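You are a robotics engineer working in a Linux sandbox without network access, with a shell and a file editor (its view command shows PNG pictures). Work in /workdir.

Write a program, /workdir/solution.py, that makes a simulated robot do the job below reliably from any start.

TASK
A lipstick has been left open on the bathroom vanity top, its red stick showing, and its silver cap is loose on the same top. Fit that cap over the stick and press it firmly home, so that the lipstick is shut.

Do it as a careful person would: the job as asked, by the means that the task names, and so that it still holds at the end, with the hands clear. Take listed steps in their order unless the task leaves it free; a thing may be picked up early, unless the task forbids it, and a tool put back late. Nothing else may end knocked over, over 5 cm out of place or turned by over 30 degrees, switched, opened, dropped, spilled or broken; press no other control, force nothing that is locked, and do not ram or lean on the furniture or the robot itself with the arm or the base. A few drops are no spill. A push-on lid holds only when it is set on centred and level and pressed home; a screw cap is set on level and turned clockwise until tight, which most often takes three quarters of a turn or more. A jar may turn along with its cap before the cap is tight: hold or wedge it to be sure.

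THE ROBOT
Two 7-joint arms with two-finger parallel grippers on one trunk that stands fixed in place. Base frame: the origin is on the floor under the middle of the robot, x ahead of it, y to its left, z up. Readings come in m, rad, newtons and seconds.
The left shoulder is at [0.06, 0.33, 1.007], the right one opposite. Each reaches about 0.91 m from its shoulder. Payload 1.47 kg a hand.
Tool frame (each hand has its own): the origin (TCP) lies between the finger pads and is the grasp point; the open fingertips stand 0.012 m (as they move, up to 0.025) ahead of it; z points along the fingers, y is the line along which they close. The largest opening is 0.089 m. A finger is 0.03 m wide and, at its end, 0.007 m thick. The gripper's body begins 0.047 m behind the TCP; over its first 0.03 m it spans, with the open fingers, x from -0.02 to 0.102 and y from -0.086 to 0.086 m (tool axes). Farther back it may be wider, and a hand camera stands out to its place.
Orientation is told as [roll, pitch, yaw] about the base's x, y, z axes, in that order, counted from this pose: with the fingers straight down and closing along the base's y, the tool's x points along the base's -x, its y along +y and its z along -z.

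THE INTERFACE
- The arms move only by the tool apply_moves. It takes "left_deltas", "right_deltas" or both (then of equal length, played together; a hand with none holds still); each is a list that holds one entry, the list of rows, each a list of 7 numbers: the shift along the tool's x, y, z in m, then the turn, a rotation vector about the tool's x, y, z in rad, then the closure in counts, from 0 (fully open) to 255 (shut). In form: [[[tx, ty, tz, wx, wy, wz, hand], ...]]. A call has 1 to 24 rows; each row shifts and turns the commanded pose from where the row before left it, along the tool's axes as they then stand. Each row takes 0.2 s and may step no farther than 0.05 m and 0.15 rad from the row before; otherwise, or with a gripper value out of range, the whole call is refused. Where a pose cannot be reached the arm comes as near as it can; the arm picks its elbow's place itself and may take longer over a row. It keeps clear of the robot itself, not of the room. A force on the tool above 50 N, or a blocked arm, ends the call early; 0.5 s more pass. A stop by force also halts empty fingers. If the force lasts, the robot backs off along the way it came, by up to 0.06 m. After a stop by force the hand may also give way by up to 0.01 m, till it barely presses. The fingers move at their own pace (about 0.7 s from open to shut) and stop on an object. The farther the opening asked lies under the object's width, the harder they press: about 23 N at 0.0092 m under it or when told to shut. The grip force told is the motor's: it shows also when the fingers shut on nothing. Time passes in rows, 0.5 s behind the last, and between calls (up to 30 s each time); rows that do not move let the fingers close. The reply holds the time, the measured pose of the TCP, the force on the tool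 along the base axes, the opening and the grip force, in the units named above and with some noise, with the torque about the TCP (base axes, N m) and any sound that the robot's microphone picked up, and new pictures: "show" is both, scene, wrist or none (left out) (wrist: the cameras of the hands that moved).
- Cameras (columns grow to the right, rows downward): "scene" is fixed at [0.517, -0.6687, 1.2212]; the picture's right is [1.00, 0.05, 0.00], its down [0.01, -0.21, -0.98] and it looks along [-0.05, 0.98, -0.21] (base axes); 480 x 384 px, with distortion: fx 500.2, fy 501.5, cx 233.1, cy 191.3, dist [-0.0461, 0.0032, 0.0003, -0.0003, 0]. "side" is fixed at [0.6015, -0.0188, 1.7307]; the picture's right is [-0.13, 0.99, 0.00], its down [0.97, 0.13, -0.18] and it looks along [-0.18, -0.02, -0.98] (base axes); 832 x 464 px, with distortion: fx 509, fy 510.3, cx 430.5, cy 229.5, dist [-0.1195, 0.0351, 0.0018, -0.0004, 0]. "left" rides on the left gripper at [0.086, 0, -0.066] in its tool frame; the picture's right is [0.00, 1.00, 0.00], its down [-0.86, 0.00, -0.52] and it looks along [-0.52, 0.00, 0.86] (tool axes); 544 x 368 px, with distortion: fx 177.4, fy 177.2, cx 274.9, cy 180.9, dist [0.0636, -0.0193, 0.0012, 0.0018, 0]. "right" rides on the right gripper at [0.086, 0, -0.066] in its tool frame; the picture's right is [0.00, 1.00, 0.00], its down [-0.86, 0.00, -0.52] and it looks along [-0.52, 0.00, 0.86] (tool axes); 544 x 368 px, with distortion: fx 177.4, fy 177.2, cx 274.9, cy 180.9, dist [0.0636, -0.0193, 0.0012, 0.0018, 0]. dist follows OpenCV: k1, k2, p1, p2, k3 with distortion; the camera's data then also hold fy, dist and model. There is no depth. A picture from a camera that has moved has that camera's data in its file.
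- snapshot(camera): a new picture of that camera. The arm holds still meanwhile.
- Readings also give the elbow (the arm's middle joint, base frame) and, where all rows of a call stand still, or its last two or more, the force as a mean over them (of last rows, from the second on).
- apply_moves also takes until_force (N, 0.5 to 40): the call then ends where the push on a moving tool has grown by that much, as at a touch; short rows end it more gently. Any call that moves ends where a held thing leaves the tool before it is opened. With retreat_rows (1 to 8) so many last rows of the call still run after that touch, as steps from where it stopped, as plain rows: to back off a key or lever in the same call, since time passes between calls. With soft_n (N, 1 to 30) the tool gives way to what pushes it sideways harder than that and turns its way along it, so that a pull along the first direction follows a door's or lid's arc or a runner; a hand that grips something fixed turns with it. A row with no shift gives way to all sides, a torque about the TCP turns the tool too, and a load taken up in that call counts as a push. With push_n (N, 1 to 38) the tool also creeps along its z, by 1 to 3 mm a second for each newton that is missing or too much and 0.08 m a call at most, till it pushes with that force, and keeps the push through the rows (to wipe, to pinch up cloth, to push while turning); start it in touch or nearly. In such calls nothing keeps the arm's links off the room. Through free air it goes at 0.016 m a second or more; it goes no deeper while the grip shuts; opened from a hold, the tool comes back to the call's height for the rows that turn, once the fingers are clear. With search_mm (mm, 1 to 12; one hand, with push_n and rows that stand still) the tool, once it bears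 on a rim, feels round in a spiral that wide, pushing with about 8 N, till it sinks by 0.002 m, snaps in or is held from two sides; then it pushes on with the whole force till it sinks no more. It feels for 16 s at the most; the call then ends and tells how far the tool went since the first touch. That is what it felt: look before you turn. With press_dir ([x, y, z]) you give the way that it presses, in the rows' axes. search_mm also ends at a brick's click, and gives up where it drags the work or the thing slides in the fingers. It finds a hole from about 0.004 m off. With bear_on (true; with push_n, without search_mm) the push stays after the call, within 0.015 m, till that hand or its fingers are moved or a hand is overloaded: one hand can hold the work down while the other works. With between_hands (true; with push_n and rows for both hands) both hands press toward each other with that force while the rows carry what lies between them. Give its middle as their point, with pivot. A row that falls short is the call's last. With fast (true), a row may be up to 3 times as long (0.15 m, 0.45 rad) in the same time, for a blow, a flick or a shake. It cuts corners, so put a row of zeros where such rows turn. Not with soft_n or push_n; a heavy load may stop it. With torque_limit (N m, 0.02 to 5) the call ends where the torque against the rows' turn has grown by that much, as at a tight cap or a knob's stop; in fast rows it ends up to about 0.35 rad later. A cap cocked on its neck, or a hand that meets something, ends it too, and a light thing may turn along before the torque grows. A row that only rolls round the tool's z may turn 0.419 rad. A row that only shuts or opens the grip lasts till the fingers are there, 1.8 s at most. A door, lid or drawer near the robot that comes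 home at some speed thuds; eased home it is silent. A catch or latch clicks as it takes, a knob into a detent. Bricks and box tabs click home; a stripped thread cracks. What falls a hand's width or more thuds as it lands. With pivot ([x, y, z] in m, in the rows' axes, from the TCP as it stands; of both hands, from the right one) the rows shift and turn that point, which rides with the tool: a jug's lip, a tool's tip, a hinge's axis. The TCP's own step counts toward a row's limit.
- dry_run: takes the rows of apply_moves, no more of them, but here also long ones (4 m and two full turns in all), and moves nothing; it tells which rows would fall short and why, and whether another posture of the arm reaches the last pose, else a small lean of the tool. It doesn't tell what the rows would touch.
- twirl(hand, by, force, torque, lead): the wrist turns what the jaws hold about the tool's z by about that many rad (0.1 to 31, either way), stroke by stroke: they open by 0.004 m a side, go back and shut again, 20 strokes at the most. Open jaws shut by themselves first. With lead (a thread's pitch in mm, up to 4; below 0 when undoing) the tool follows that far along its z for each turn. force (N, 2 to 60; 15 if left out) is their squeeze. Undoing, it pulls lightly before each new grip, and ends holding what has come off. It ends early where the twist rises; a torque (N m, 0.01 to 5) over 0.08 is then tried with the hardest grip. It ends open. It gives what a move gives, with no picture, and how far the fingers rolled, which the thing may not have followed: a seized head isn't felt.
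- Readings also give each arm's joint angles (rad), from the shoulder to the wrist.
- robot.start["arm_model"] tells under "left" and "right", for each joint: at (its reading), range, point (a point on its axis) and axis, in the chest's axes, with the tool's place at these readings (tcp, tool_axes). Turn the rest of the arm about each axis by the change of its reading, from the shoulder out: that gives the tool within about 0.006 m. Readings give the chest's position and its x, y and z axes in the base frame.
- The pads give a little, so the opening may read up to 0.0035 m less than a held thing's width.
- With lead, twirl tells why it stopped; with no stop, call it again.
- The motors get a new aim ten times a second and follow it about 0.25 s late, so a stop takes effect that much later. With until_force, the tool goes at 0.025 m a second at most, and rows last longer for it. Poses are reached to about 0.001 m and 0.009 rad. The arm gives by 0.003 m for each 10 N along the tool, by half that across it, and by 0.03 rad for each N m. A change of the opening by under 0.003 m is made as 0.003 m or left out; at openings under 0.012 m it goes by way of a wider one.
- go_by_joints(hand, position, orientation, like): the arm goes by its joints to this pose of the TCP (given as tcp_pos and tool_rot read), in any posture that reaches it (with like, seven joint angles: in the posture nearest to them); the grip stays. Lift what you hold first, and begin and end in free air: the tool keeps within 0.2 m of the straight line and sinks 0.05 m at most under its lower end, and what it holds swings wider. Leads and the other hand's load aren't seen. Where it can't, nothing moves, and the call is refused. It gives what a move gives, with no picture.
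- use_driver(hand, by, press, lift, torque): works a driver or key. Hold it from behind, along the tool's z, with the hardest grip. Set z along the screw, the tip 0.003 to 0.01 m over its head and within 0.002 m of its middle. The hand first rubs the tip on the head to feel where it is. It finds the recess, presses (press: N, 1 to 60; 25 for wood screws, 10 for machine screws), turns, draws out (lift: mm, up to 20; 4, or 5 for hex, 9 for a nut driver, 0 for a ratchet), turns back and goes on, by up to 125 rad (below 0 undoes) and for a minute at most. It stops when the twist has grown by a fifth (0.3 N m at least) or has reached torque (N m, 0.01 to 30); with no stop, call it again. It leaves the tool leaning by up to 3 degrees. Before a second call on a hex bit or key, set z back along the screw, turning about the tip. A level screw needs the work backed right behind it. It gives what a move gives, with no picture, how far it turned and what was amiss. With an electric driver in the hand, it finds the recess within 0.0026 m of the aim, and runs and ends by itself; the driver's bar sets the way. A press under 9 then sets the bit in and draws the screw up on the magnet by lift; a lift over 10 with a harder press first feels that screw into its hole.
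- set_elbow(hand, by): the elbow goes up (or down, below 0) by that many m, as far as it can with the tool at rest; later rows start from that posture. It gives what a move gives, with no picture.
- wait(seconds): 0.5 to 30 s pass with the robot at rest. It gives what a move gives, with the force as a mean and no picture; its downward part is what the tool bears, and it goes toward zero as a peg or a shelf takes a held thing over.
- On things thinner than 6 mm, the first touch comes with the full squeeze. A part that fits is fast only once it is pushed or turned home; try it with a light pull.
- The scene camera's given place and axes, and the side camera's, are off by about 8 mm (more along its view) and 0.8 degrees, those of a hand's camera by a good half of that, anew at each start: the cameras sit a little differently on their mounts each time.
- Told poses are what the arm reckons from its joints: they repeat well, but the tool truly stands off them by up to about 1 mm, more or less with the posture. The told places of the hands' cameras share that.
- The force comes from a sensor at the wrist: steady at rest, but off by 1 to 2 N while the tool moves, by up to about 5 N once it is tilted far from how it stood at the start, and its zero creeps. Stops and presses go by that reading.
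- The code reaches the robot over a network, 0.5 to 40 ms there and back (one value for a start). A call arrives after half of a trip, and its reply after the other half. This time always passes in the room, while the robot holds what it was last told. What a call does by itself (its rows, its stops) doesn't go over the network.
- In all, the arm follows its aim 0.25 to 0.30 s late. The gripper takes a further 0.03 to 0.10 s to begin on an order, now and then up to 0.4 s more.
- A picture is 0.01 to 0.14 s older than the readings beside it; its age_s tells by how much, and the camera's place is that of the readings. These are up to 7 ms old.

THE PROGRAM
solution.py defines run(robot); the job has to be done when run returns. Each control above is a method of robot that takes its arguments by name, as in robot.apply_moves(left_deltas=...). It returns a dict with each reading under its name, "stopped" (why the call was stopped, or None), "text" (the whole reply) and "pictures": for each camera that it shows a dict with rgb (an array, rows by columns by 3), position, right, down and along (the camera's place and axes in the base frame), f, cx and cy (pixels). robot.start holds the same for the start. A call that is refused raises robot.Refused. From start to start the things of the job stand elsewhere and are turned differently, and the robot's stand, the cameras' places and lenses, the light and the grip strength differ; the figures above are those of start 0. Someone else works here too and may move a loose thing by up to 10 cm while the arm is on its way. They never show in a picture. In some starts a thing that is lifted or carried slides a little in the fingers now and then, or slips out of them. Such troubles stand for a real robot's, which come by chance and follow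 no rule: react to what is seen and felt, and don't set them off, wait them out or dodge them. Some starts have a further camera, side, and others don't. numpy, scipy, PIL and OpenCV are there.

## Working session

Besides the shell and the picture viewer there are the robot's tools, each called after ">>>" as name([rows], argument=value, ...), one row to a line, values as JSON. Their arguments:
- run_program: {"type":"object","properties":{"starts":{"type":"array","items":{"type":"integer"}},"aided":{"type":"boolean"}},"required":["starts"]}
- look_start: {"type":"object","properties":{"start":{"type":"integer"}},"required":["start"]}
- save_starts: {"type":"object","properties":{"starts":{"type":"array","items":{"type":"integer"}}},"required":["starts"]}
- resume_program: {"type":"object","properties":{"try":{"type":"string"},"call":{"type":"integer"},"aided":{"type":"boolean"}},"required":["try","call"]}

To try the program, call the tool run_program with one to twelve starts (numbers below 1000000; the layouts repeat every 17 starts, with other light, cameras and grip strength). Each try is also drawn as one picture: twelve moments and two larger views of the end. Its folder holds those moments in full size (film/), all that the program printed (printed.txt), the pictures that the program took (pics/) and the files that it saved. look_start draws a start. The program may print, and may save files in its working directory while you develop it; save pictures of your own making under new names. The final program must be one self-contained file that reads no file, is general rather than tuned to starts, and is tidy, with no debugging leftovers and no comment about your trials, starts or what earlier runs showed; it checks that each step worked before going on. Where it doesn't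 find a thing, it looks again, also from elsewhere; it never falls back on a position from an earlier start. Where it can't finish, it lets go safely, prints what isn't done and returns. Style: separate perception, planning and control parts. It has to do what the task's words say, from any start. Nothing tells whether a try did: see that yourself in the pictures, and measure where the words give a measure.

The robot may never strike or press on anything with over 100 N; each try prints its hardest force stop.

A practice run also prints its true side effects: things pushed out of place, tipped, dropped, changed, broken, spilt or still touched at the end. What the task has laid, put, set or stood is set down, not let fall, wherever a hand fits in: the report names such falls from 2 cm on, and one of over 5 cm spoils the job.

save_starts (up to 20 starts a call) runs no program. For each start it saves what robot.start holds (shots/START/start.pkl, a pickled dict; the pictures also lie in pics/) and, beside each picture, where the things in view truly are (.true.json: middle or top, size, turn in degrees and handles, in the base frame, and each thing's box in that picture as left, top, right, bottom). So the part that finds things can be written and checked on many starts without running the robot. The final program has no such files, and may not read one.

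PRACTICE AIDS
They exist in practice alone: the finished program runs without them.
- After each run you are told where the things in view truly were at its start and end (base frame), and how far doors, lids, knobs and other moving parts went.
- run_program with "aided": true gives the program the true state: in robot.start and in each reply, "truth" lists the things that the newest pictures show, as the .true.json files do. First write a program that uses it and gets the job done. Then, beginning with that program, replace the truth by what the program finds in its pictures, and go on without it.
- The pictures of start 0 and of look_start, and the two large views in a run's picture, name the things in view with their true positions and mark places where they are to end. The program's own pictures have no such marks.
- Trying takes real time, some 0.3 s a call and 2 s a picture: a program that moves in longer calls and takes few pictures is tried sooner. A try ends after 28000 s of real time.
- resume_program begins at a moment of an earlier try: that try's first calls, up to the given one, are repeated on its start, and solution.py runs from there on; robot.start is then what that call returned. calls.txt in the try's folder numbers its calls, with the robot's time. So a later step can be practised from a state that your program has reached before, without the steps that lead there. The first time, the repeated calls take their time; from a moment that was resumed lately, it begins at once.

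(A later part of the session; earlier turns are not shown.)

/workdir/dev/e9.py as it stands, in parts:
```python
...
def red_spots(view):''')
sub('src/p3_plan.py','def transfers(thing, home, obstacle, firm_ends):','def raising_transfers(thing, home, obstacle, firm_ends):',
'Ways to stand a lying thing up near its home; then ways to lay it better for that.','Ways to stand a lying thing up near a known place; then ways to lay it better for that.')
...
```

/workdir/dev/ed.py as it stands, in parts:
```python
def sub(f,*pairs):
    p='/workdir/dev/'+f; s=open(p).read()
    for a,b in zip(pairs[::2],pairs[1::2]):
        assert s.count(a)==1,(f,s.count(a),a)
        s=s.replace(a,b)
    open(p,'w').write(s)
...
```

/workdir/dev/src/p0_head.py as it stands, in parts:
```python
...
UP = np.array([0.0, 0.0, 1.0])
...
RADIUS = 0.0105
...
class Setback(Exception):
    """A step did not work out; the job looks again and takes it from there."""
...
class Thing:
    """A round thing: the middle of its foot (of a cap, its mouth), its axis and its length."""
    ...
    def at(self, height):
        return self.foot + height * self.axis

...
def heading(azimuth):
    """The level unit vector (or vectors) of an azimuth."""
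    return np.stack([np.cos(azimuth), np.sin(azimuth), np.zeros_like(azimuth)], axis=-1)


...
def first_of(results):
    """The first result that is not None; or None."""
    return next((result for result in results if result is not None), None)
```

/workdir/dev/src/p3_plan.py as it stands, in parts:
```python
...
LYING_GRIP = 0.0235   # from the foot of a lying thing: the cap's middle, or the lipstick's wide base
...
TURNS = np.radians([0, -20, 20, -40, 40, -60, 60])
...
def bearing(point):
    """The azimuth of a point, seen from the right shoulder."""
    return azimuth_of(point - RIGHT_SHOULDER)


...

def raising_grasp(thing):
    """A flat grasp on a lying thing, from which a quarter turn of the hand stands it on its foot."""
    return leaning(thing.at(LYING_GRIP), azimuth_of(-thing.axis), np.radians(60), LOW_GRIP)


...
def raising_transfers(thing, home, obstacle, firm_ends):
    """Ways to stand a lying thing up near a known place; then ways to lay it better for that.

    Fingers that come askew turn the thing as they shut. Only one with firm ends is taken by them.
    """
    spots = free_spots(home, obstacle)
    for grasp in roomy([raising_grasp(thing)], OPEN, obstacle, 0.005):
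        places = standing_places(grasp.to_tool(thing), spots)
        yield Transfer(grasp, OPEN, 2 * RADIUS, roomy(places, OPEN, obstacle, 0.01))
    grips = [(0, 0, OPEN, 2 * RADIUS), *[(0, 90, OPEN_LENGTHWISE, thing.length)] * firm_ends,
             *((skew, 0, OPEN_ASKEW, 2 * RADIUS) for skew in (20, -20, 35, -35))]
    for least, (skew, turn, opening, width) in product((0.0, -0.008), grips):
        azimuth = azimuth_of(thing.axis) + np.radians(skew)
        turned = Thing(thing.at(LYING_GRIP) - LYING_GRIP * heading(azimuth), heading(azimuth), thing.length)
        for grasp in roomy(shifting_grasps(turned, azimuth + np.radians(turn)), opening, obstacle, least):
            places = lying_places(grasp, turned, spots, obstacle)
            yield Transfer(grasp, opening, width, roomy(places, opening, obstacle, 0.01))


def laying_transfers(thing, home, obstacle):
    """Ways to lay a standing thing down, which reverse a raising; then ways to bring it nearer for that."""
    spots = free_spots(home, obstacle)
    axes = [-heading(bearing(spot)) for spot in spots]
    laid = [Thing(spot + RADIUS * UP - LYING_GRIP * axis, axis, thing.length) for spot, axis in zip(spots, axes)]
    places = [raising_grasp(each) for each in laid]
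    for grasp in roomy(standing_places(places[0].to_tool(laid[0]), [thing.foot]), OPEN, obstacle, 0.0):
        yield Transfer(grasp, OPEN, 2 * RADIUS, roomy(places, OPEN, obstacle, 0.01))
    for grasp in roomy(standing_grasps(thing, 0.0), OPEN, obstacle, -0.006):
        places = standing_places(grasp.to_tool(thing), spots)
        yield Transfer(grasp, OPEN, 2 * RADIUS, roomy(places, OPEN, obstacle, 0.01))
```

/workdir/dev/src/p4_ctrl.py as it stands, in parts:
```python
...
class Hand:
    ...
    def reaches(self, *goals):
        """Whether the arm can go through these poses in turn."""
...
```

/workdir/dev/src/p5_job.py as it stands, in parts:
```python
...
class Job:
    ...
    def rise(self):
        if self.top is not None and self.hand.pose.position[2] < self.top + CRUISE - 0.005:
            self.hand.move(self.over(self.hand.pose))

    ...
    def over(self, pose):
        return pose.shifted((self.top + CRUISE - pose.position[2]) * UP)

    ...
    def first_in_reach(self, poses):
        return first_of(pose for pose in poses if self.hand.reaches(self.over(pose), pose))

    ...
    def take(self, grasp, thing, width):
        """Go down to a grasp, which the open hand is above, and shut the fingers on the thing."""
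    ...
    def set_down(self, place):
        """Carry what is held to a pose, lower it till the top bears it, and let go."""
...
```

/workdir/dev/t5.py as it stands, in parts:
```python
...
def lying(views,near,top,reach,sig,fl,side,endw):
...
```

```bash
cd /workdir/dev; cat src/p4_ctrl.py src/p5_job.py
```

```text
# ======================================================================================
# Control
# ======================================================================================

class Hand:
    """One arm and its gripper. Moves start from the measured pose, so errors do not add up."""

    WIDEST = 0.089
    GIVE_DOWN = 0.001       # per newton
    GIVE_ACROSS = 0.0002

    def __init__(self, robot, side):
        self.robot, self.side = robot, side
        self.reading = robot.start
        self.closure = 0
        self.zero = np.zeros(3)
        self.heard_snap = False

    def read(self, name):
        return self.reading[f"{self.side}_{name}"]

    @property
    def pose(self):
        turn = Rotation.from_euler("xyz", self.read("tool_rot")).as_matrix()
        return Pose(np.array(self.read("tcp_pos")), turn @ np.diag([-1.0, 1.0, -1.0]))

    @property
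    def force(self):
        """The force on the tool since it was last zeroed."""
        return self.reading.get(f"{self.side}_mean force", self.read("contact_force")) - self.zero

    @property
    def load(self):
        return float(self.force[2])

    def zero_force(self):
        self.zero = self.zero + self.force

    def holds(self, width):
        return abs(self.read("opening") - width) < 0.004 and self.read("gripper_force") > 5

    @property
    def is_empty(self):
        return self.read("gripper_force") < 5 or self.read("opening") < RADIUS

    def picture(self):
        return self.robot.snapshot(camera=self.side)["pictures"][self.side]

    def rows(self, poses):
        rows = []
        for before, after in zip([self.pose, *poses], poses):
            shift = (after.position - before.position) @ before.axes
            turn = Rotation.from_matrix(before.axes.T @ after.axes).as_rotvec()
            rows.append([*map(float, shift), *map(float, turn), self.closure])
        return rows

    def send(self, control, rows, **options):
        try:
            return control(**{f"{self.side}_deltas": [rows]}, **options)
        except self.robot.Refused as refusal:
            raise Setback(f"a call was refused ({refusal})") from refusal

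    def reaches(self, *goals):
        """Whether the arm can go through these poses in turn."""
        if not all(map(keeps_elbow_bent, goals)):
            return False
        poses = [self.pose]
        for goal in goals:
            poses += path(poses[-1], goal, stride=0.3, swing_step=0.7)
        return "every row is in reach" in self.send(self.robot.dry_run, self.rows(poses[1:]))["text"]

    def play(self, poses, **options):
        """Go through the poses and come to rest; True if something stopped the arm on the way."""
        rows = self.rows(poses + 2 * poses[-1:])
        for first in range(0, len(rows), 24):
            self.reading = self.send(self.robot.apply_moves, rows[first:first + 24], **options)
            self.heard_snap |= any(line.startswith("heard") and ("snap" in line or "click" in line)
                                   for line in self.reading["text"].splitlines())
            if self.reading["stopped"]:
                return True
        return False

    def move(self, goal):
        """Go to a pose through free air, slowly enough to stop softly at anything in the way."""
        if self.play(path(self.pose, goal, stride=0.02), until_force=8):
            raise Setback(f"a move was stopped ({self.reading['stopped']})")
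        if np.linalg.norm(goal.position - self.pose.position) > 0.008:
            raise Setback("the arm did not get where it was sent")

    def try_move(self, goal):
        """Go to a pose; if that fails, come back and say so."""
        start = self.pose
        try:
            self.move(goal)
            return True
        except Setback:
            self.move(start)
            return False

    def lower(self, goal, stride):
        """Go slowly to a pose below; True if the hand touched something first."""
        return self.play(path(self.pose, goal, stride), until_force=2.5)

    def set_opening(self, width):
        self.closure = round(255 * (1 - width / self.WIDEST))

    def grip(self, width):
        """Open or shut the fingers to a width and wait for them."""
        self.set_opening(width)
        self.play([self.pose])

    def step(self, line, down):
        """One step along the upright line through a pose, steering back to it and away from side forces."""
        pose = self.pose
        across = level(0.7 * (line.position - pose.position) + self.GIVE_ACROSS * self.force)
        turn = Rotation.from_matrix(line.axes @ pose.axes.T).as_rotvec()
        axes = Rotation.from_rotvec(0.4 * turn).as_matrix() @ pose.axes
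        self.play([Pose(pose.position + across - down * UP, axes)])

    def press(self, lowest, load):
        """Step down toward a pose till the hand bears a load; False if it gets there without."""
        for _ in range(60):
            if self.load >= load:
                return True
            if self.pose.position[2] <= lowest.position[2]:
                break
            self.step(lowest, 0.0018)
        return False

    def ease(self):
        """Step up till the hand barely presses."""
        line = self.pose
        for _ in range(30):
            if self.load < 1.5:
                break
            self.step(line, -np.clip(self.load * self.GIVE_DOWN, 0.0015, 0.003))


# ======================================================================================
# The job
# ======================================================================================

def attempt(step):
    """A step's result, or None after a setback."""
    try:
        return step()
    except Setback as setback:
        print(f"Setback: {setback}.")
        return None


class Job:
    """Looks at how things stand, takes the next step from there, and checks what came of it."""

    ROUNDS = 50
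    PATIENCE = 7    # rounds on end in which the fingers get hold of nothing

    def __init__(self, robot):
        self.hand = Hand(robot, "right")
        self.other_hand = Hand(robot, "left")
        self.mount = np.zeros(6)
        self.top = None             # the height of the vanity's top
        self.lipstick = None        # as last seen
        self.home = None            # where the cap was first seen: a free place on the top
        self.held = None            # what the fingers hold, in the tool frame
        self.taken_at = None        # the pose in which they took it
        self.swell = 0.0            # how much wider the held cap's top shows than its model
        self.maybe_capped = False   # the cap has been brought to the lipstick
        self.is_home = False        # it snapped in, or bore the hardest press
        self.idle_rounds = 0

    def run(self):
        """True if the lipstick is shut. Either way the hand ends empty and out of the way."""
        attempt(self.park_other_hand)
        for _ in range(self.ROUNDS):
            self.idle_rounds += 1
            done = attempt(self.next_step)
            if done or self.idle_rounds >= self.PATIENCE:
                break
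        attempt(self.withdraw)
        return done

    def next_step(self):
        """Do what is due; True once the lipstick is seen shut and its cap was pressed home."""
        self.let_go()
        capped = self.find_cap_on_lipstick() if self.maybe_capped else None
        if capped and self.is_home:
            return True
        if capped:
            self.press_on_top(capped)
            return False

        if self.top is None:
            self.calibrate_camera()
        else:
            self.find_lipstick()
        cap = self.find_cap()
        if self.lipstick.lies:
            lipstick = self.inspect_lipstick()
            self.transfer(lipstick, raising_transfers(lipstick, self.home, cap, firm_ends=False))
        elif cap.lies:
            cap = self.find_mouth(cap)
            self.transfer(cap, raising_transfers(cap, self.home, self.lipstick, firm_ends=True))
        elif cap.stands:
            self.pick_up(cap)
            self.put_on()
        else:
            self.transfer(cap, laying_transfers(cap.reversed, self.home, self.lipstick))
        return False

    # ---- getting about ----

    def park_other_hand(self):
        self.other_hand.move(replace(self.other_hand.pose, position=LEFT_REST))

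    def withdraw(self):
        self.let_go()
        self.travel(survey_poses()[0])

    def rise(self):
        if self.top is not None and self.hand.pose.position[2] < self.top + CRUISE - 0.005:
            self.hand.move(self.over(self.hand.pose))

    def travel(self, goal):
        """Go to a pose at or above cruising height, rising first if the hand is lower."""
        self.rise()
        self.hand.move(goal)

    def over(self, pose):
        return pose.shifted((self.top + CRUISE - pose.position[2]) * UP)

    def on_top(self, point):
        return level(point) + self.top * UP

    def first_in_reach(self, poses):
        return first_of(pose for pose in poses if self.hand.reaches(self.over(pose), pose))

    # ---- looking ----

    def look(self):
        return View(self.hand.picture(), self.mount)

    def views_from(self, poses):
        """A view from each pose that the hand can get to."""
        self.rise()
        if self.held is None:
            self.hand.set_opening(Hand.WIDEST)
        for pose in poses:
            if self.hand.reaches(pose) and self.hand.try_move(pose):
                yield self.look()

    def calibrate_camera(self):
        """Find the lipstick; from several looks at it, learn the camera's mount and the top's height."""
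        lipstick = first_of(triangulate_stick(*pair) for pair in pairs(self.views_from(survey_poses())))
        if lipstick is None:
            raise Setback("the open lipstick is nowhere to be seen")
        sightings = []
        for view in self.views_from(calibration_poses(lipstick.foot)):
            seen = find_stick(view, lipstick.foot[2])
            if seen:
                sightings.append((view, view.project(seen.at(STICK_MIDDLE))))
            elif not sightings:
                break
        if len(sightings) < 5:
            raise Setback("the lipstick did not show from enough sides")
        mount, middle, miss = calibrate(sightings, lipstick.at(STICK_MIDDLE))
        if miss > 1.2:
            raise Setback("the looks at the lipstick do not agree")
        self.mount, self.top = mount, middle[2] - STICK_MIDDLE
        self.lipstick = standing_lipstick(middle)

    def sight_lipstick(self, view):
        """Follow the standing lipstick in a single view; True if its stick shows."""
        seen = find_stick(view, self.top)
        self.lipstick = seen or self.lipstick
        return seen is not None

    def find_lipstick(self):
        """Survey the top for the open lipstick, which may have been moved or tipped over."""
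        found = first_of(locate_lipstick(*pair, self.top) for pair in pairs(self.views_from(survey_poses())))
        if found is None:
            raise Setback("the open lipstick is nowhere to be seen")
        self.lipstick, self.maybe_capped, self.is_home = found, False, False

    def inspect_lipstick(self):
        """The lying lipstick, as close looks show it."""
        views = list(self.views_from(close_look_poses(self.on_top(self.lipstick.middle))))
        found = fit_stick(views, [self.lipstick]) if views else None
        if found is None:
            raise Setback("the lipstick no longer lies where it was")
        return found

    def look_past_lipstick(self, poses):
        """Views with the lipstick painted out, so that it cannot be taken for the cap."""
        for view in self.views_from(poses):
            if self.lipstick.stands:
                self.sight_lipstick(view)
            yield view.without(self.lipstick)

    def find_cap(self):
        """Survey the top, then take a close look at each likely place. A cap may stand upside down."""
        tried = []
        for pair in pairs(self.look_past_lipstick(survey_poses())):
            for place in likely_caps(*pair, self.top):
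                if any(apart(place, other) < 0.02 for other in tried):
                    continue
                tried.append(place)
                cap = self.inspect_cap(self.on_top(place))
                if cap:
                    self.home = self.on_top(cap.middle) if self.home is None else self.home
                    slanting = max(pair, key=lambda view: apart(view.eye, place))
                    return cap if cap.lies else mouth_first(slanting, cap.reversed)
        raise Setback("the cap is nowhere to be seen")

    def inspect_cap(self, place):
        """The cap, if two close looks show it near that place; or None."""
        views = list(self.look_past_lipstick(close_look_poses(place)))
        found = fit_cap(views, place, self.top, reach=0.025, least=0.45) if len(views) > 1 else None
        return found and found.thing

    def find_cap_on_lipstick(self):
        """The cap, if close looks show it down on the lipstick with the stick out of sight; or None."""
        views = list(self.views_from(close_look_poses(self.lipstick.foot)))
        if not views or any(find_stick(view, self.top) for view in views):
            return None
        found = fit_shifted(views, CAP_TOP, Thing(self.lipstick.at(SHOULDER), UP, CAP_LENGTH), 0.02)
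        return found.thing if found.score > 0.5 else None

    def find_mouth(self, cap):
        """The lying cap with its foot at the open end; the nearer end is looked at if it can be."""
        for end in sorted((cap, cap.reversed), key=lambda each: apart(each.foot, RIGHT_SHOULDER)):
            view = first_of(self.views_from(end_look_poses(end)))
            if view:
                return mouth_first(view, end)
        raise Setback("the cap's ends cannot be looked at")

    # ---- taking and leaving ----

    def take(self, grasp, thing, width):
        """Go down to a grasp, which the open hand is above, and shut the fingers on the thing."""
        if self.hand.lower(grasp, stride=0.005):
            if self.hand.pose.position[2] > grasp.position[2] + 0.005:
                raise Setback("the fingers met something on their way down")
            self.hand.ease()
            self.hand.move(self.hand.pose.shifted(0.002 * UP))
        self.hand.grip(0.0)
        if not self.hand.holds(width):
            raise Setback("the fingers missed their hold")
        self.held, self.taken_at = self.hand.pose.to_tool(thing), self.hand.pose
        self.idle_rounds = 0

    def check_hold(self):
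        if self.hand.is_empty:
            raise Setback("what the fingers held has slipped out")

    def set_down(self, place):
        """Carry what is held to a pose, lower it till the top bears it, and let go."""
        self.travel(self.over(place))
        self.check_hold()
        self.hand.move(place.shifted(0.02 * UP))
        self.hand.zero_force()
        if not self.hand.lower(place.shifted(-0.008 * UP), stride=0.001):
            raise Setback("nothing bears what is to be set down")
        self.check_hold()
        self.hand.ease()
        self.release()

    def release(self):
        self.hand.grip(min(self.hand.read("opening") + 0.02, Hand.WIDEST))
        self.held = None
        self.rise()

    def let_go(self):
        """Put what is held back where it was taken, to go on with an empty hand."""
        if self.held is not None and not self.hand.is_empty:
            self.set_down(self.taken_at)
        self.held = None

    def transfer(self, thing, ways):
        """Take a thing and set it down anew, in the first of the ways that is within reach."""
        for way in ways:
            place = self.first_in_reach([way.grasp]) and self.first_in_reach(way.places)
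            if place:
                break
        else:
            raise Setback("the hand has no way to what has fallen over")
        self.hand.set_opening(way.opening)
        self.travel(self.over(way.grasp))
        self.hand.move(way.grasp.shifted(0.05 * UP))
        self.take(way.grasp, thing, way.width)
        self.set_down(place)

    # ---- fitting the cap ----

    def pick_up(self, cap):
        outermost = self.lipstick.at(CRUISE) + 0.01 * heading(bearing(self.lipstick.foot))
        leans = (lean for lean in LEANS if keeps_elbow_bent(leaning(outermost, bearing(outermost), lean)))
        grasps = standing_grasps(cap, next(leans, LEANS[-1]))
        grasp = self.first_in_reach(roomy(grasps, OPEN, self.lipstick, least=-0.006))
        if grasp is None:
            raise Setback("the hand has no way to the cap")
        self.hand.set_opening(OPEN)
        self.travel(self.over(grasp))
        self.hand.move(grasp.shifted(0.045 * UP))
        found = fit_shifted([self.look()], CAP_TOP, cap, 0.006)
        if found.score < 0.45:
            raise Setback("the cap is no longer where it was")
        self.take(grasp.shifted(found.thing.foot - cap.foot), found.thing, 2 * RADIUS)

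        # The flat pads have centred the cap and stood it square between them.
        gripped = fit_held_top(self.look(), found.thing, swell=None)
        if gripped.score < 0.35:
            raise Setback("the cap does not show between the fingers")
        held = self.hand.pose.to_tool(gripped.thing)
        self.held, self.swell = replace(held, axis=unit(held.axis * (1, 0, 1))), gripped.swell

    def fitting_pose(self, height, back=0.0):
        """The pose with the held cap upright over the lipstick, its mouth at that height."""
        azimuth = bearing(self.lipstick.foot)
        return upright(self.held, self.lipstick.at(height) - back * heading(azimuth), azimuth)

    def has_slid(self):
        """Whether a new picture shows the held cap's top off its place in the fingers."""
        self.check_hold()
        cap = self.hand.pose.to_base(self.held)
        found = fit_held_top(self.look(), cap, self.swell)
        return found.score < 0.35 or apart(found.thing.top, cap.top) > 0.0008

    def line_up(self):
        """Measure the lipstick and the cap's seat in the fingers, and bring the mouth over the stick."""
        height = CRUISE - GRIP_HEIGHT
        for _ in range(6):
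            before = self.fitting_pose(height, back=0.04)
            if not self.hand.reaches(before, self.fitting_pose(height), self.fitting_pose(SHOULDER)):
                raise Setback("with the cap held like this, the lipstick is out of reach")
            self.travel(before)
            self.maybe_capped = True
            self.check_hold()
            view = self.look()
            held = measure_held_cap(view, self.hand.pose, self.held, self.swell)
            if held is None:
                raise Setback("the cap sits askew in the fingers")
            self.held = held
            if not self.sight_lipstick(view):
                if not any(map(self.sight_lipstick, self.views_from([self.fitting_pose(height, back=0.15)]))):
                    raise Setback("the open lipstick no longer stands there")
                continue
            after = self.fitting_pose(height, back=0.04)
            if apart(before.position, after.position) > 0.004 or before.axes[:, 2] @ after.axes[:, 2] < 0.9995:
                continue
            self.hand.move(self.fitting_pose(height, back=0.025))
            nearer = fit_stick([view, self.look()], [self.lipstick])
            if nearer is None:
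                continue
            self.lipstick = nearer
            self.hand.move(self.fitting_pose(height))
            if not self.has_slid():
                return
        raise Setback("the cap and the lipstick do not stay lined up")

    def slide_on(self):
        """Lower the cap over the stick, feeling round if it catches; True once it rests near home."""
        rings = [(0.0, 1), (0.0008, 4), (0.0015, 6)]
        offsets = [far * heading(bearing(self.lipstick.foot) + 2 * np.pi * k / count)
                   for far, count in rings for k in range(count)]
        self.hand.zero_force()
        for offset in offsets:
            touched = self.hand.press(self.fitting_pose(SHOULDER - 0.006).shifted(offset), 2)
            self.check_hold()
            mouth = self.hand.pose.to_base(self.held).foot[2] - self.top
            if not touched:
                raise Setback("the cap met no lipstick")
            if mouth > SLEEVE_TOP + 0.006:
                return False
            if mouth < SHOULDER + 0.008:
                return True
            self.hand.ease()
            self.hand.move(self.hand.pose.shifted(0.005 * UP))
            if self.has_slid():
                return False
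        return False

    def put_on(self):
        """Fit the held cap over the stick and press it as hard as the grip can bear."""
        self.hand.heard_snap = False
        for _ in range(3):
            self.line_up()
            if self.slide_on():
                firm = min(0.65 * self.hand.read("gripper_force"), 20)
                self.hand.press(self.hand.pose.shifted(-0.004 * UP), firm)
                self.is_home = self.hand.heard_snap
                self.hand.ease()
                self.release()
                return
        raise Setback("the cap does not go over the stick")

    def press_on_top(self, cap):
        """Press a cap that sits on the lipstick home with the shut fingertips."""
        pose = self.first_in_reach(leaning(cap.top, bearing(cap.top), lean, FINGERTIP_EDGE) for lean in LEANS)
        if pose is None:
            raise Setback("the lipstick is out of reach")
        self.hand.set_opening(0.0)
        self.travel(self.over(pose))
        self.hand.move(pose.shifted(0.008 * UP))
        self.hand.zero_force()
        if not self.hand.press(pose.shifted(-0.008 * UP), 2):
            raise Setback("the fingertips missed the cap")
        lowest = self.hand.pose.shifted(-0.005 * UP)
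        self.hand.heard_snap = False
        for load in (15, 20, 25, 30, 35, 39):
            bears = self.hand.press(lowest, load)
            if self.hand.heard_snap or not bears:
                break
        self.is_home = self.hand.heard_snap or bears
        self.hand.ease()


def run(robot):
    if Job(robot).run():
        print("Done: the cap is on the lipstick and pressed home.")
    else:
        print("Not done: the lipstick is not shut.")
```

```bash
cd /workdir/dev; cat ed.py build.py hook_mix2.py; cat src/p1_view.py
```

```text
def sub(f,*pairs):
    p='/workdir/dev/'+f; s=open(p).read()
    for a,b in zip(pairs[::2],pairs[1::2]):
        assert s.count(a)==1,(f,s.count(a),a)
        s=s.replace(a,b)
    open(p,'w').write(s)
def between(f,a,b,new):
    p='/workdir/dev/'+f; s=open(p).read(); i=s.index(a); j=s.index(b,i) if b else len(s)
    open(p,'w').write(s[:i]+new+s[j:])
import glob,sys,os
H=os.path.dirname(os.path.abspath(__file__))
s=''.join(open(f).read() for f in sorted(glob.glob(H+'/src/p*.py')))
if 'final' not in sys.argv:
    hook=open(H+'/'+sys.argv[1]).read() if len(sys.argv)>1 else ''
    s+=open(H+'/shim.py').read().replace('#HOOK',hook)
open(H+'/../solution.py','w').write(s); compile(s,'s','exec'); print(len(s.splitlines()),'lines')
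_job = _real
_CASES = {(668, 58): ('flip', 0, 0), (735, -18): ('tip', -2.0, 0), (734, 32): ('tip', 0.5, 0), (572, 2): ('flip', 0.07, 0.0), (554, 26): ('drop', .006, 1.0),
          (643, 64): ('tip', -1.2, 0), (613, 77): ('flip', .09, .04), (561, 21): ('drop', .015, 0.8), (698, 43): ('place', .045, 2.2), (671, 48): ('place', .045, 0.5)}
def _real(robot):
    c = _T['lipstick']['centre']; kind, a, b = _CASES[min(_CASES, key=lambda k: np.hypot(k[0] - c[0] * 1e3, k[1] - c[1] * 1e3))]; _print('case', kind, a, b)
    once = []; slide = Job.slide_on; cal = Job.calibrate_camera; pick = Job.pick_up; Job.ROUNDS = 14
    def tell(self): self.look(); _print({n[-3:]: (t['centre'], t['tilt']) for n, t in _T.items() if n.startswith('lipstick')})
    def slide_on(self):
        if not once:
            once.append(1); self.hand.move(self.hand.pose.shifted(a * heading(np.float64(b))))
            self.hand.grip(0.045); self.hand.play([self.hand.pose] * 4); tell(self); self.check_hold()
        return slide(self)
    def calibrate_camera(self):
        cal(self); az = np.float64(a); tip = self.lipstick.at(0.043)
        pose = leaning(tip - 0.035 * heading(az), bearing(tip), np.radians(36), np.array([0, 0, .02]))
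        self.hand.set_opening(0); self.travel(self.over(pose)); self.hand.move(pose)
        self.hand.play(path(self.hand.pose, pose.shifted(0.045 * heading(az)), 0.02)); self.rise(); tell(self); raise Setback('staged')
    def pick_up(self, cap):
        if once: return pick(self, cap)
        once.append(1); far = Thing(self.lipstick.foot + np.array([0, 1., 0]), UP, .066)
        self.transfer(cap, laying_transfers(cap, self.home, self.lipstick)); cap = self.find_mouth(self.find_cap())
        if kind == 'place':   # lay the cap near the lipstick, its axis across the reach
            g = self.first_in_reach(shifting_grasps(cap, azimuth_of(cap.axis) + np.pi / 2)[2:]) if 0 else None
            spot = self.lipstick.foot + a * heading(np.float64(b))
            az = azimuth_of(cap.axis); g = leaning(cap.middle, az + np.pi / 2 * np.sign(np.sin(bearing(cap.middle) + np.pi / 2 - az) or 1) * 0 , 0., LOW_GRIP)
            g = self.first_in_reach(shifting_grasps(cap, az)[4:6]); turn = Rotation.from_rotvec(0.9 * UP).as_matrix()
            p = Pose(spot + RADIUS * UP + turn @ (g.position - cap.middle), turn @ g.axes)
            self.transfer(cap, [Transfer(g, OPEN, 2 * RADIUS, [p])])
        else:
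            for _ in range(2):
                self.transfer(cap, raising_transfers(cap.reversed, self.home + np.array([a, b, 0]) * _, self.lipstick, True)); cap = self.find_cap()
                if not cap.lies: break
                cap = self.find_mouth(cap)
        self.rise(); tell(self); raise Setback('staged')
    if kind == 'tip': Job.calibrate_camera = calibrate_camera
    elif kind == 'drop': Job.slide_on = slide_on
    else: Job.pick_up = pick_up
    _job(robot)
# ======================================================================================
# Perception
# ======================================================================================

class View:
    """A picture of the hand's camera, with the geometry and edge maps to measure in it."""

    def __init__(self, picture, mount):
        self.picture = picture
        told = np.column_stack([picture["right"], picture["down"], picture["along"]])
        self.told_axes = Rotation.from_matrix(told).as_matrix()
        self.told_eye = np.asarray(picture["position"], float)
        self.focal = np.array([picture["f"], picture.get("fy", picture["f"])])
        self.centre = np.array([picture["cx"], picture["cy"]])
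        self.distortion = np.asarray(picture.get("dist", np.zeros(5)), float)
        self.remount(mount)

    def remount(self, mount):
        """Apply the camera's error on its mount: a rotation vector and a shift."""
        self.mount = mount
        self.axes = self.told_axes @ Rotation.from_rotvec(mount[:3]).as_matrix()
        self.eye = self.told_eye + self.told_axes @ mount[3:]

    def without(self, thing):
        """The same view with a thing painted out."""
        rim = outline(self, ((0.0, RADIUS + 0.003), (thing.length + 0.003, RADIUS)), thing).pixels
        mask = np.zeros(self.picture["rgb"].shape[:2], np.uint8)
        cv2.fillConvexPoly(mask, cv2.convexHull(rim.round().astype(np.int32)), 1)
        rgb = cv2.inpaint(np.ascontiguousarray(self.picture["rgb"], np.uint8), mask, 5, cv2.INPAINT_TELEA)
        return View({**self.picture, "rgb": rgb}, self.mount)

    def project(self, points):
        local = (points - self.eye) @ self.axes
        depth = np.maximum(local[..., 2], 1e-3)
        x, y = local[..., 0] / depth, local[..., 1] / depth
        k1, k2, p1, p2, k3 = self.distortion
        r2 = np.minimum(x * x + y * y, 3.5)
        radial = 1 + r2 * (k1 + r2 * (k2 + r2 * k3))
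        bent = np.stack([x * radial + 2 * p1 * x * y + p2 * (r2 + 2 * x * x),
                         y * radial + 2 * p2 * x * y + p1 * (r2 + 2 * y * y)], axis=-1)
        return bent * self.focal + self.centre

    def ray(self, pixel):
        bent = (np.asarray(pixel, float) - self.centre) / self.focal
        flat = cv2.undistortPoints(bent.reshape(1, 1, 2), np.eye(3), self.distortion)
        return unit(self.axes @ np.append(flat.ravel(), 1.0))

    def cast(self, pixel, height):
        """Where a pixel's ray meets the level plane at that height."""
        ray = self.ray(pixel)
        return self.eye + ray * (height - self.eye[2]) / min(ray[2], -1e-3)

    @cached_property
    def balanced(self):
        """The colours in units of the pale top, which fills the brighter half of the view."""
        rgb = self.picture["rgb"].astype(np.float32)
        pixels = rgb[::4, ::4].reshape(-1, 3)
        brightness = pixels.sum(axis=1)
        return rgb / np.median(pixels[brightness >= np.median(brightness)], axis=0)

    @cached_property
    def grey(self):
        """Brightness, without the thin glints of polished edges."""
        grey = cv2.GaussianBlur(self.balanced.mean(axis=2), (0, 0), 0.5)
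        return Channel(cv2.morphologyEx(grey, cv2.MORPH_OPEN, np.ones((3, 3), np.uint8)), 0.004, False)

    @cached_property
    def red(self):
        """Redness, weighed so that gold, silver and the top all come out near zero."""
        return Channel(self.balanced @ np.array([1.0, -1.35, 0.35], np.float32), 0.015, True)


def sample(image, pixels):
    """The image's values at an array of (column, row) places; zero outside of it."""
    flat = pixels.reshape(-1, 2).astype(np.float32)
    width = 1024
    grid = np.resize(flat, (-(-len(flat) // width), width, 2))
    values = cv2.remap(image, grid, None, cv2.INTER_LINEAR).reshape(-1, *image.shape[2:])
    return values[:len(flat)].reshape(pixels.shape[:-1] + image.shape[2:])


def peaks(image, least, most):
    """The pixels of an image's highest local peaks."""
    rows, columns = np.nonzero((image >= cv2.dilate(image, np.ones((15, 15), np.uint8))) & (image > least))
    order = np.argsort(-image[rows, columns])[:most]
    return np.column_stack([columns, rows])[order].astype(float)


@dataclass
class Outline:
    """Points of a model's edges in a picture, their outward normals and lengths."""
    pixels: np.ndarray
    normals: np.ndarray
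    lengths: np.ndarray


def outline(view, profile, thing, count=36):
    """The edges that a convex round part shows; the thing may hold arrays of poses."""
    heights, radii = np.array(profile).T
    foot, axis = (v[..., None, :] for v in np.broadcast_arrays(thing.foot, thing.axis))
    eye_height = np.sum((view.eye - foot) * axis, axis=-1)
    outward = view.eye - foot - eye_height[..., None] * axis
    distance = np.maximum(np.linalg.norm(outward, axis=-1), 1e-6)
    near = unit(outward + 1e-9)
    across = np.cross(axis, near)

    def surface(height, radius, angle):
        spoke = np.cos(angle)[..., None] * near + np.sin(angle)[..., None] * across
        return foot + np.asarray(height)[..., None] * axis + np.asarray(radius)[..., None] * spoke

    # A band of the surface faces the camera where the cosine of the angle passes its limit.
    slopes = np.diff(radii) / np.diff(heights)
    walls = [(r + s * (eye_height - h)) / distance for h, r, s in zip(heights, radii, slopes)]
    limits = [np.where(eye_height < heights[0], -2, 2), *walls,
              np.where(eye_height > heights[-1], -2, 2)]
    steps = np.linspace(0, 2 * np.pi, count + 1)
    cosines = np.cos(steps[:-1] + np.pi / count)
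    lines = []
    for k, (height, radius) in enumerate(profile):
        below, above = cosines > limits[k], cosines > limits[k + 1]
        lines.append((surface(height, radius, steps), below != above))
    part = np.linspace(0, 1, count // 4 + 1)
    for (k, limit), side in product(enumerate(walls), (1, -1)):
        angle = side * np.arccos(np.clip(limit, -1, 1))
        wall = surface(heights[k] + part * (heights[k + 1] - heights[k]),
                       radii[k] + part * (radii[k + 1] - radii[k]), angle)
        lines.append((wall, np.abs(limit) < 1))

    pixels, tangents, lengths = [], [], []
    for points, seen in lines:
        corners = view.project(points)
        pixels.append((corners[..., 1:, :] + corners[..., :-1, :]) / 2)
        tangents.append(np.diff(corners, axis=-2))
        lengths.append(np.linalg.norm(tangents[-1], axis=-1) * seen)
    pixels = np.concatenate(pixels, axis=-2)
    normals = unit(np.concatenate(tangents, axis=-2)[..., ::-1] * (1, -1))
    middle = view.project(foot + heights.mean() * axis)
    normals *= np.sign(np.sum(normals * (pixels - middle), axis=-1, keepdims=True))
    return Outline(pixels, normals, np.concatenate(lengths, axis=-1))


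class Channel:
    """One channel of a picture and its edges. A signed one only counts edges higher inside."""

    def __init__(self, image, floor, signed):
        self.image = cv2.GaussianBlur(image, (0, 0), 0.7)
        self.gradient = np.dstack([cv2.Scharr(self.image, cv2.CV_32F, dx, 1 - dx) / 32 for dx in (1, 0)])
        grain = float(np.median(np.linalg.norm(self.gradient[::3, ::3], axis=2)))
        self.floor = max(floor, 1.5 * grain)
        self.signed = signed

    def score(self, edges, swell=0.0):
        """The share of an outline that lies on edges which run its way."""
        gradient = sample(self.gradient, edges.pixels + swell * edges.normals)
        inward = -np.sum(gradient * edges.normals, axis=-1)
        power = np.sum(gradient ** 2, axis=-1)
        agreeing = inward * np.abs(inward) if self.signed else 2 * inward ** 2 - power
        evidence = agreeing / (power + self.floor ** 2)
        return np.sum(evidence * edges.lengths, axis=-1) / np.maximum(edges.lengths.sum(axis=-1), 1e-6)

    def misses(self, edges, swell):
        """How far out (pixels) the picture's edge lies from each point, and how clear it is."""
        offsets = np.linspace(-2.5, 2.5, 21)[:, None]
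        probes = edges.pixels + (swell + offsets)[..., None] * edges.normals
        inward = -np.sum(sample(self.gradient, probes) * edges.normals, axis=-1)
        steepness = inward if self.signed else np.abs(inward)
        peak = np.maximum(steepness.max(axis=0), 1e-6)
        crest = np.maximum(steepness - 0.6 * peak, 0) + 1e-9
        return np.sum(crest * offsets, axis=0) / crest.sum(axis=0), 1 / (1 + (2 * self.floor / peak) ** 2)


@dataclass(frozen=True)
class Part:
    """Something to look for: its profile as (height, radius) pairs and the channel that shows it.

    Of its edges only those count whose normal's downward component lies within facing.
    """
    profile: tuple
    channel: str
    facing: tuple = ((-1.0, 1.0),)

    def edges(self, view, thing):
        edges = outline(view, self.profile, thing)
        down = edges.normals[..., 1]
        wanted = np.any([(low <= down) & (down <= high) for low, high in self.facing], axis=0)
        return replace(edges, lengths=edges.lengths * wanted)


STICK = Part(((SLEEVE_TOP, 0.0056), (0.058, 0.0056), (LIPSTICK_LENGTH, 0.0018)), "red")
CAP_TOP = Part(((CAP_LENGTH, 0.0100),), "grey")
HELD_TOP = replace(CAP_TOP, facing=((-1.0, -0.5), (0.5, 1.0)))
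HELD_MOUTH = Part(((0.0, 0.0103),), "grey", facing=((-1.0, -0.6),))


@dataclass
class Fit:
    """Where a thing fits, how well (0 to 1) in its two best views, and how much wider (pixels) it shows."""
    thing: Thing
    score: float
    swell: float = 0.0


def fit(views, part, place, reach, step, swell=None):
    """Lay a part's outline on the edges of the views: first on a grid, then to a fraction of a pixel.

    place turns an array of parameters into a thing; each is tried up to its reach, by its step.
    The swell is fitted too unless it is given.
    """
    channels = [getattr(view, part.channel) for view in views]
    spans = [size * np.arange(-round(far / size), round(far / size) + 1) for far, size in zip(reach, step)]
    grid = np.stack(np.meshgrid(*spans), axis=-1).reshape(-1, len(step))
    free, swell = swell is None, swell or 0.0

    def scores(values):
        return [c.score(part.edges(view, place(values)), swell) for view, c in zip(views, channels)]

    best = grid[np.argmax(np.sum(scores(grid), axis=0))]
    for spread in (2.0, 1.0, 0.6, 0.5, 0.5):
        normal, pull = 0.05 * np.eye(len(step) + 1), np.zeros(len(step) + 1)
        for view, channel in zip(views, channels):
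            edges = part.edges(view, place(best))
            nudged = part.edges(view, place(best + 0.001 * np.diag(step)))
            slopes = np.sum((nudged.pixels - edges.pixels) * edges.normals, axis=-1) / 0.001
            slopes = np.vstack([slopes, np.full(slopes.shape[1], float(free))])
            misses, clearness = channel.misses(edges, swell)
            weighted = slopes * edges.lengths * clearness / (1 + (misses / spread) ** 2)
            normal, pull = normal + weighted @ slopes.T, pull + weighted @ misses
        change = np.linalg.solve(normal, pull)
        best, swell = best + change[:-1] * step, swell + change[-1]
    return Fit(place(best), float(min(sorted(scores(best))[-2:])), swell)
```

```bash
cd /workdir/dev; cat src/p2_find.py; ls /workdir /workdir/runs 2>/dev/null | head -50; cat n.sh
```

```text
def fit_shifted(views, part, thing, reach):
    """Find a thing near where it is thought to be, keeping its height and its axis."""
    def place(shift):
        return replace(thing, foot=thing.foot + shift @ np.eye(2, 3))

    return fit(views, part, place, (reach, reach), (0.001, 0.001))


def fit_lying_cap(views, near, reach):
    """Find a lying cap near a place by the streaks along it and the edges across its ends."""
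    pad = 38
    half = round(reach * 1000) + pad
    y, x = np.mgrid[-half:half + 1, -half:half + 1] / 1000
    plane = near + np.dstack([x, y, np.zeros_like(x)])
    grain = 0
    for view in views:
        patch = sample(view.grey.image, view.project(plane))
        down, across = np.gradient(patch - cv2.GaussianBlur(patch, (0, 0), 2.0))
        slope = across + 1j * down
        grain += slope ** 2 / (np.abs(slope) ** 2 + 0.0025 ** 2) / len(views)

    offsets = (x + 1j * y)[half - pad:half + pad + 1, half - pad:half + pad + 1]
    fits = []
    for azimuth in np.arange(0, np.pi, np.pi / 45):
        turned = offsets * np.exp(-1j * azimuth)
        beyond, aside = np.abs(turned.real) - CAP_LENGTH / 2, np.abs(turned.imag) - RADIUS
        body = (beyond < -0.0015) & (aside < 0.001)
        ends = (beyond < 0.0025) & (aside < -0.0015) & ~body
        past = (beyond > 0.0025) & (beyond < 0.012) & (aside < 0.001)
        kernel = body / body.sum() - 0.5 * ends / ends.sum() - 0.5 * past / past.sum()
        scores = cv2.filter2D(-(grain * np.exp(-2j * azimuth)).real, -1, kernel)[pad:-pad, pad:-pad]
        middle = plane[pad:-pad, pad:-pad].reshape(-1, 3)[np.argmax(scores)]
        axis = heading(azimuth)
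        fits.append(Fit(Thing(middle - axis * CAP_LENGTH / 2, axis, CAP_LENGTH), float(scores.max())))
    return max(fits, key=lambda each: each.score)


def fit_cap(views, near, top, reach, least):
    """A lying cap near a place on the top, or a standing one that has the least score; or None."""
    spot = level(near) + top * UP
    standing = fit_shifted(views, CAP_TOP, Thing(spot, UP, CAP_LENGTH), reach)
    lying = fit_lying_cap(views, spot + RADIUS * UP, reach)
    if lying.score > 0.42 and standing.score < 0.7:
        return lying
    return standing if standing.score > least else None


def end_darkness(view, cap):
    """How much darker than the cap's surroundings the middle of its foot end is (0 to 1)."""
    slack = np.linspace(-0.005, 0.005, 7)
    places = [cap.at(along) + aside * np.cross(UP, cap.axis) for along, aside in product(slack, slack)]
    around = cap.middle + 0.045 * heading(np.linspace(0, 2 * np.pi, 24))
    end, surroundings = (sample(view.grey.image, view.project(np.array(p))) for p in (places, around))
    return 1 - float(end.min() / np.median(surroundings))


def mouth_first(view, cap):
    """The cap with its foot at the open end, from a slanting view of the end that is its foot now."""
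    return cap if end_darkness(view, cap) > 0.75 else cap.reversed


def red_spots(view):
    """The pixels of small red things."""
    red = view.red.image
    return peaks(cv2.GaussianBlur(red, (0, 0), 1.5) - cv2.GaussianBlur(red, (0, 0), 8), 0.08, 8)


def lone_spots(view):
    """The pixels of small things on a plain surface, in the half that the fingers leave free."""
    power = np.sum(view.grey.gradient ** 2, axis=2)
    busy = power / (power + (2 * view.grey.floor) ** 2)
    radii = np.hypot(*np.mgrid[-32:33, -32:33])
    inner, ring = radii < 11, (radii > 24) & (radii < 32)
    kernel = inner / inner.sum() - 1.2 * ring / ring.sum()
    return peaks(cv2.filter2D(busy, -1, kernel)[:len(busy) // 2], 0.03, 10)


def pairs(views):
    """Each view, as it comes, with each earlier one."""
    earlier = []
    for view in views:
        yield from ((each, view) for each in reversed(earlier))
        earlier.append(view)


def crossings(first, second, spots, gap):
    """The points at which the rays through the spots of two views meet, within a gap."""
    for one, other in product(spots(first), spots(second)):
        rays = np.column_stack([first.ray(one), -second.ray(other)])
        ranges = np.linalg.lstsq(rays, second.eye - first.eye, rcond=None)[0]
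        points = first.eye + ranges[0] * rays[:, 0], second.eye - ranges[1] * rays[:, 1]
        well_crossed = abs(rays[:, 0] @ rays[:, 1]) < 0.985 and 0.1 < min(ranges) and max(ranges) < 0.7
        if well_crossed and np.linalg.norm(points[0] - points[1]) < gap:
            yield (points[0] + points[1]) / 2


def standing_lipstick(stick):
    """The upright lipstick whose stick has its middle at that point."""
    return Thing(stick - STICK_MIDDLE * UP, UP, LIPSTICK_LENGTH)


def fit_stick(views, guesses):
    """The open lipstick that the views show best near one of the guesses; or None."""
    fits = [fit_shifted(views, STICK, guess, 0.008) for guess in guesses]
    fits = [each for each in fits if each.score > 0.7 and abs(each.swell + 0.4) < 1.2]
    return max(fits, key=lambda each: each.score).thing if fits else None


def find_stick(view, top):
    """An open lipstick that stands on the top anywhere in the view; or None."""
    sticks = [view.cast(pixel, top + STICK_MIDDLE) for pixel in red_spots(view)]
    return fit_stick([view], map(standing_lipstick, sticks))


def triangulate_stick(first, second):
    """An open lipstick that stands at whatever height and shows in both views; or None.

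    Its foot is red as well, so the highest match is the stick.
    """
    for point in sorted(crossings(first, second, red_spots, 0.015), key=lambda point: -point[2]):
        found = [fit_stick([view], [standing_lipstick(point)]) for view in (first, second)]
        if all(found):
            return found[-1]
    return None


def locate_lipstick(first, second, top):
    """The open lipstick on the top, standing or tipped over, as two views show it; or None."""
    spots = red_spots(second)
    guesses = [standing_lipstick(second.cast(pixel, top + STICK_MIDDLE)) for pixel in spots]
    for stick_pixel, foot_pixel in permutations(spots, 2):
        stick, foot = second.cast(stick_pixel, top + RADIUS), second.cast(foot_pixel, top + 1.6 * RADIUS)
        if abs(apart(stick, foot) - STICK_MIDDLE) < 0.014:
            axis = unit(level(stick - foot))
            guesses.append(Thing(stick - STICK_MIDDLE * axis, axis, LIPSTICK_LENGTH))
    return fit_stick([first, second], guesses)


def lies_on_plain_top(view, place, top):
    """Whether the pale top shows beside and behind a place, as it does not at a wall."""
    ring = level(place) + top * UP + 0.04 * heading(np.linspace(-2, 2, 36))
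    grey = sample(view.grey.image, view.project(ring))
    usual = max(np.median(grey), 0.85)
    return np.mean(np.abs(grey - usual) < 0.15 * usual) > 0.72


def likely_caps(first, second, top):
    """The places where two views agree on something like the cap, the most likely first."""
    points = [p for p in crossings(first, second, lone_spots, 0.025) if -0.05 < p[2] - top < 0.09]
    places = [first.cast(first.project(point), top + 0.02) for point in points]
    fits = [fit_cap([first, second], place, top, reach=0.03, least=0.3) for place in places]
    middles = [each.thing.middle for each in sorted(filter(None, fits), key=lambda each: -each.score)]
    return [middle for middle in middles if all(lies_on_plain_top(view, middle, top) for view in (first, second))]


def calibrate(sightings, point):
    """The camera's error on its mount and the place of a point, from (view, pixel) sightings of it.

    Also gives the largest miss that remains, in pixels.
    """
    usual_error = np.array([0.008, 0.008, 0.008, 0.004, 0.004, 0.008])
    noise = 0.25

    def residuals(values):
        for view, _ in sightings:
            view.remount(values[:6])
        misses = [(view.project(values[6:]) - pixel) / noise for view, pixel in sightings]
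        return np.concatenate([*misses, values[:6] / usual_error])

    solved = least_squares(residuals, np.append(np.zeros(6), point), x_scale=1e-3, loss="soft_l1")
    misses = noise * np.linalg.norm(solved.fun[:-6].reshape(-1, 2), axis=1)
    return solved.x[:6], solved.x[6:], float(misses.max())


def fit_held_top(view, cap, swell, sinking=0.0):
    """Find the top of the held cap; it is taken to be at its height unless sinking is allowed."""
    freedoms = 3 if sinking else 2

    def place(shift):
        return replace(cap, foot=cap.foot + shift @ np.eye(freedoms, 3))

    reach, step = (0.006, 0.006, sinking), (0.0005, 0.0005, 0.002)
    return fit([view], HELD_TOP, place, reach[:freedoms], step[:freedoms], swell)


def fit_held_mouth(view, cap, hinge):
    """Find how the held cap has swung about its top; the flat finger pads leave it one hinge."""
    swing = np.cross(hinge, cap.axis)

    def place(angle):
        axis = cap.axis * np.cos(angle) + swing * np.sin(angle)
        return Thing(cap.top - axis * CAP_LENGTH, axis, CAP_LENGTH)

    return fit([view], HELD_MOUTH, place, (0.2,), (0.01,), swell=0.0)


def measure_held_cap(view, pose, held, swell):
    """How the cap sits in the fingers now, in the tool frame; None if it does not show as it should."""
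    before = pose.to_base(held)
    mouth_shows = np.linalg.norm(np.cross(view.eye - before.top, before.axis)) > 0.028
    for sinking in (0.0, 0.008):
        top = fit_held_top(view, before, swell, sinking)
        mouth = fit_held_mouth(view, top.thing, pose.axes[:, 1])
        cap = mouth.thing if mouth_shows and mouth.score > 0.6 else top.thing
        if max(apart(cap.foot, before.foot), apart(cap.top, before.top)) < 0.001:
            break
    return pose.to_tool(cap) if top.score > 0.35 else None


/workdir:
dev
pics
runs
shots
solution.py
start0
view

/workdir/runs:
002_start0
003_start0
004_start1
004_start2
004_start3
004_start4
004_start5
004_start6
005_start5
006_start10
006_start11
006_start12
006_start13
006_start14
006_start15
006_start16
006_start7
006_start8
006_start9
007_start0
008_start0
009_start0
010_start0
010_start1
010_start2
010_start3
011_start1
011_start10
011_start11
011_start12
011_start4
011_start5
011_start6
011_start7
011_start8
011_start9
012_start11
012_start12
012_start13
012_start14
#!/bin/bash
# n.sh run from to
sed -n "$2,$3p" /workdir/runs/$1/notes.txt | grep -v "dry every" | sed -E "s/right joints allow a turn about the tool's z of: \[[^]]*\]//; s/_run_module_as_main\///; s/_run_code\///; s/\/play//; s/\/look\/picture//; s/\[ +0\. +0\. 1000\.\]/^/" | cut -c1-${4:-200}
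```

```bash
cd /workdir/dev; cp -r src src_bak3; cat > e10.py <<'EOF'
from ed import *
sub('src/p5_job.py',
'''    def first_in_reach(self, poses):
        return first_of(pose for pose in poses if self.hand.reaches(self.over(pose), pose))
''','''    def first_in_reach(self, poses, by_way_of=()):
        """The first pose that the hand can come down to; or None."""
        return first_of(pose for pose in poses if self.hand.reaches(*by_way_of, self.over(pose), pose))
''',
'''        for way in ways:
            place = self.first_in_reach([way.grasp]) and self.first_in_reach(way.places)
            if place:
                break
''','''        for way in ways:
            fetch = self.over(way.grasp), way.grasp, self.over(way.grasp)
            if self.hand.reaches(*fetch) and self.first_in_reach(way.places, fetch):
                break
''',
'''        self.take(way.grasp, thing, way.width)
        self.set_down(place)
''','''        self.take(way.grasp, thing, way.width)
        self.rise()
        place = self.first_in_reach(way.places)
        if place is None:
            raise Setback("the arm's posture leaves no place within reach")
        self.set_down(place)
''')
sub('src/p3_plan.py',
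'''    axes = [-heading(bearing(spot)) for spot in spots]
    laid = [Thing(spot + RADIUS * UP - LYING_GRIP * axis, axis, thing.length) for spot, axis in zip(spots, axes)]
    places = [raising_grasp(each) for each in laid]
''','''    laid = [lying(spot + RADIUS * UP, -heading(bearing(spot) + turn), thing.length)
            for spot in spots[:3] for turn in TURNS]
    places = [raising_grasp(each) for each in laid]
''',
'''def raising_grasp(thing):
''','''def lying(grip, axis, length):
    """The lying thing that would be gripped at that point."""
    return Thing(grip - LYING_GRIP * axis, axis, length)


def raising_grasp(thing):
''',
'''        turned = Thing(thing.at(LYING_GRIP) - LYING_GRIP * heading(azimuth), heading(azimuth), thing.length)
''','''        turned = lying(thing.at(LYING_GRIP), heading(azimuth), thing.length)
''')
EOF
python e10.py; python build.py hook_mix2.py
```

```text
1384 lines
```

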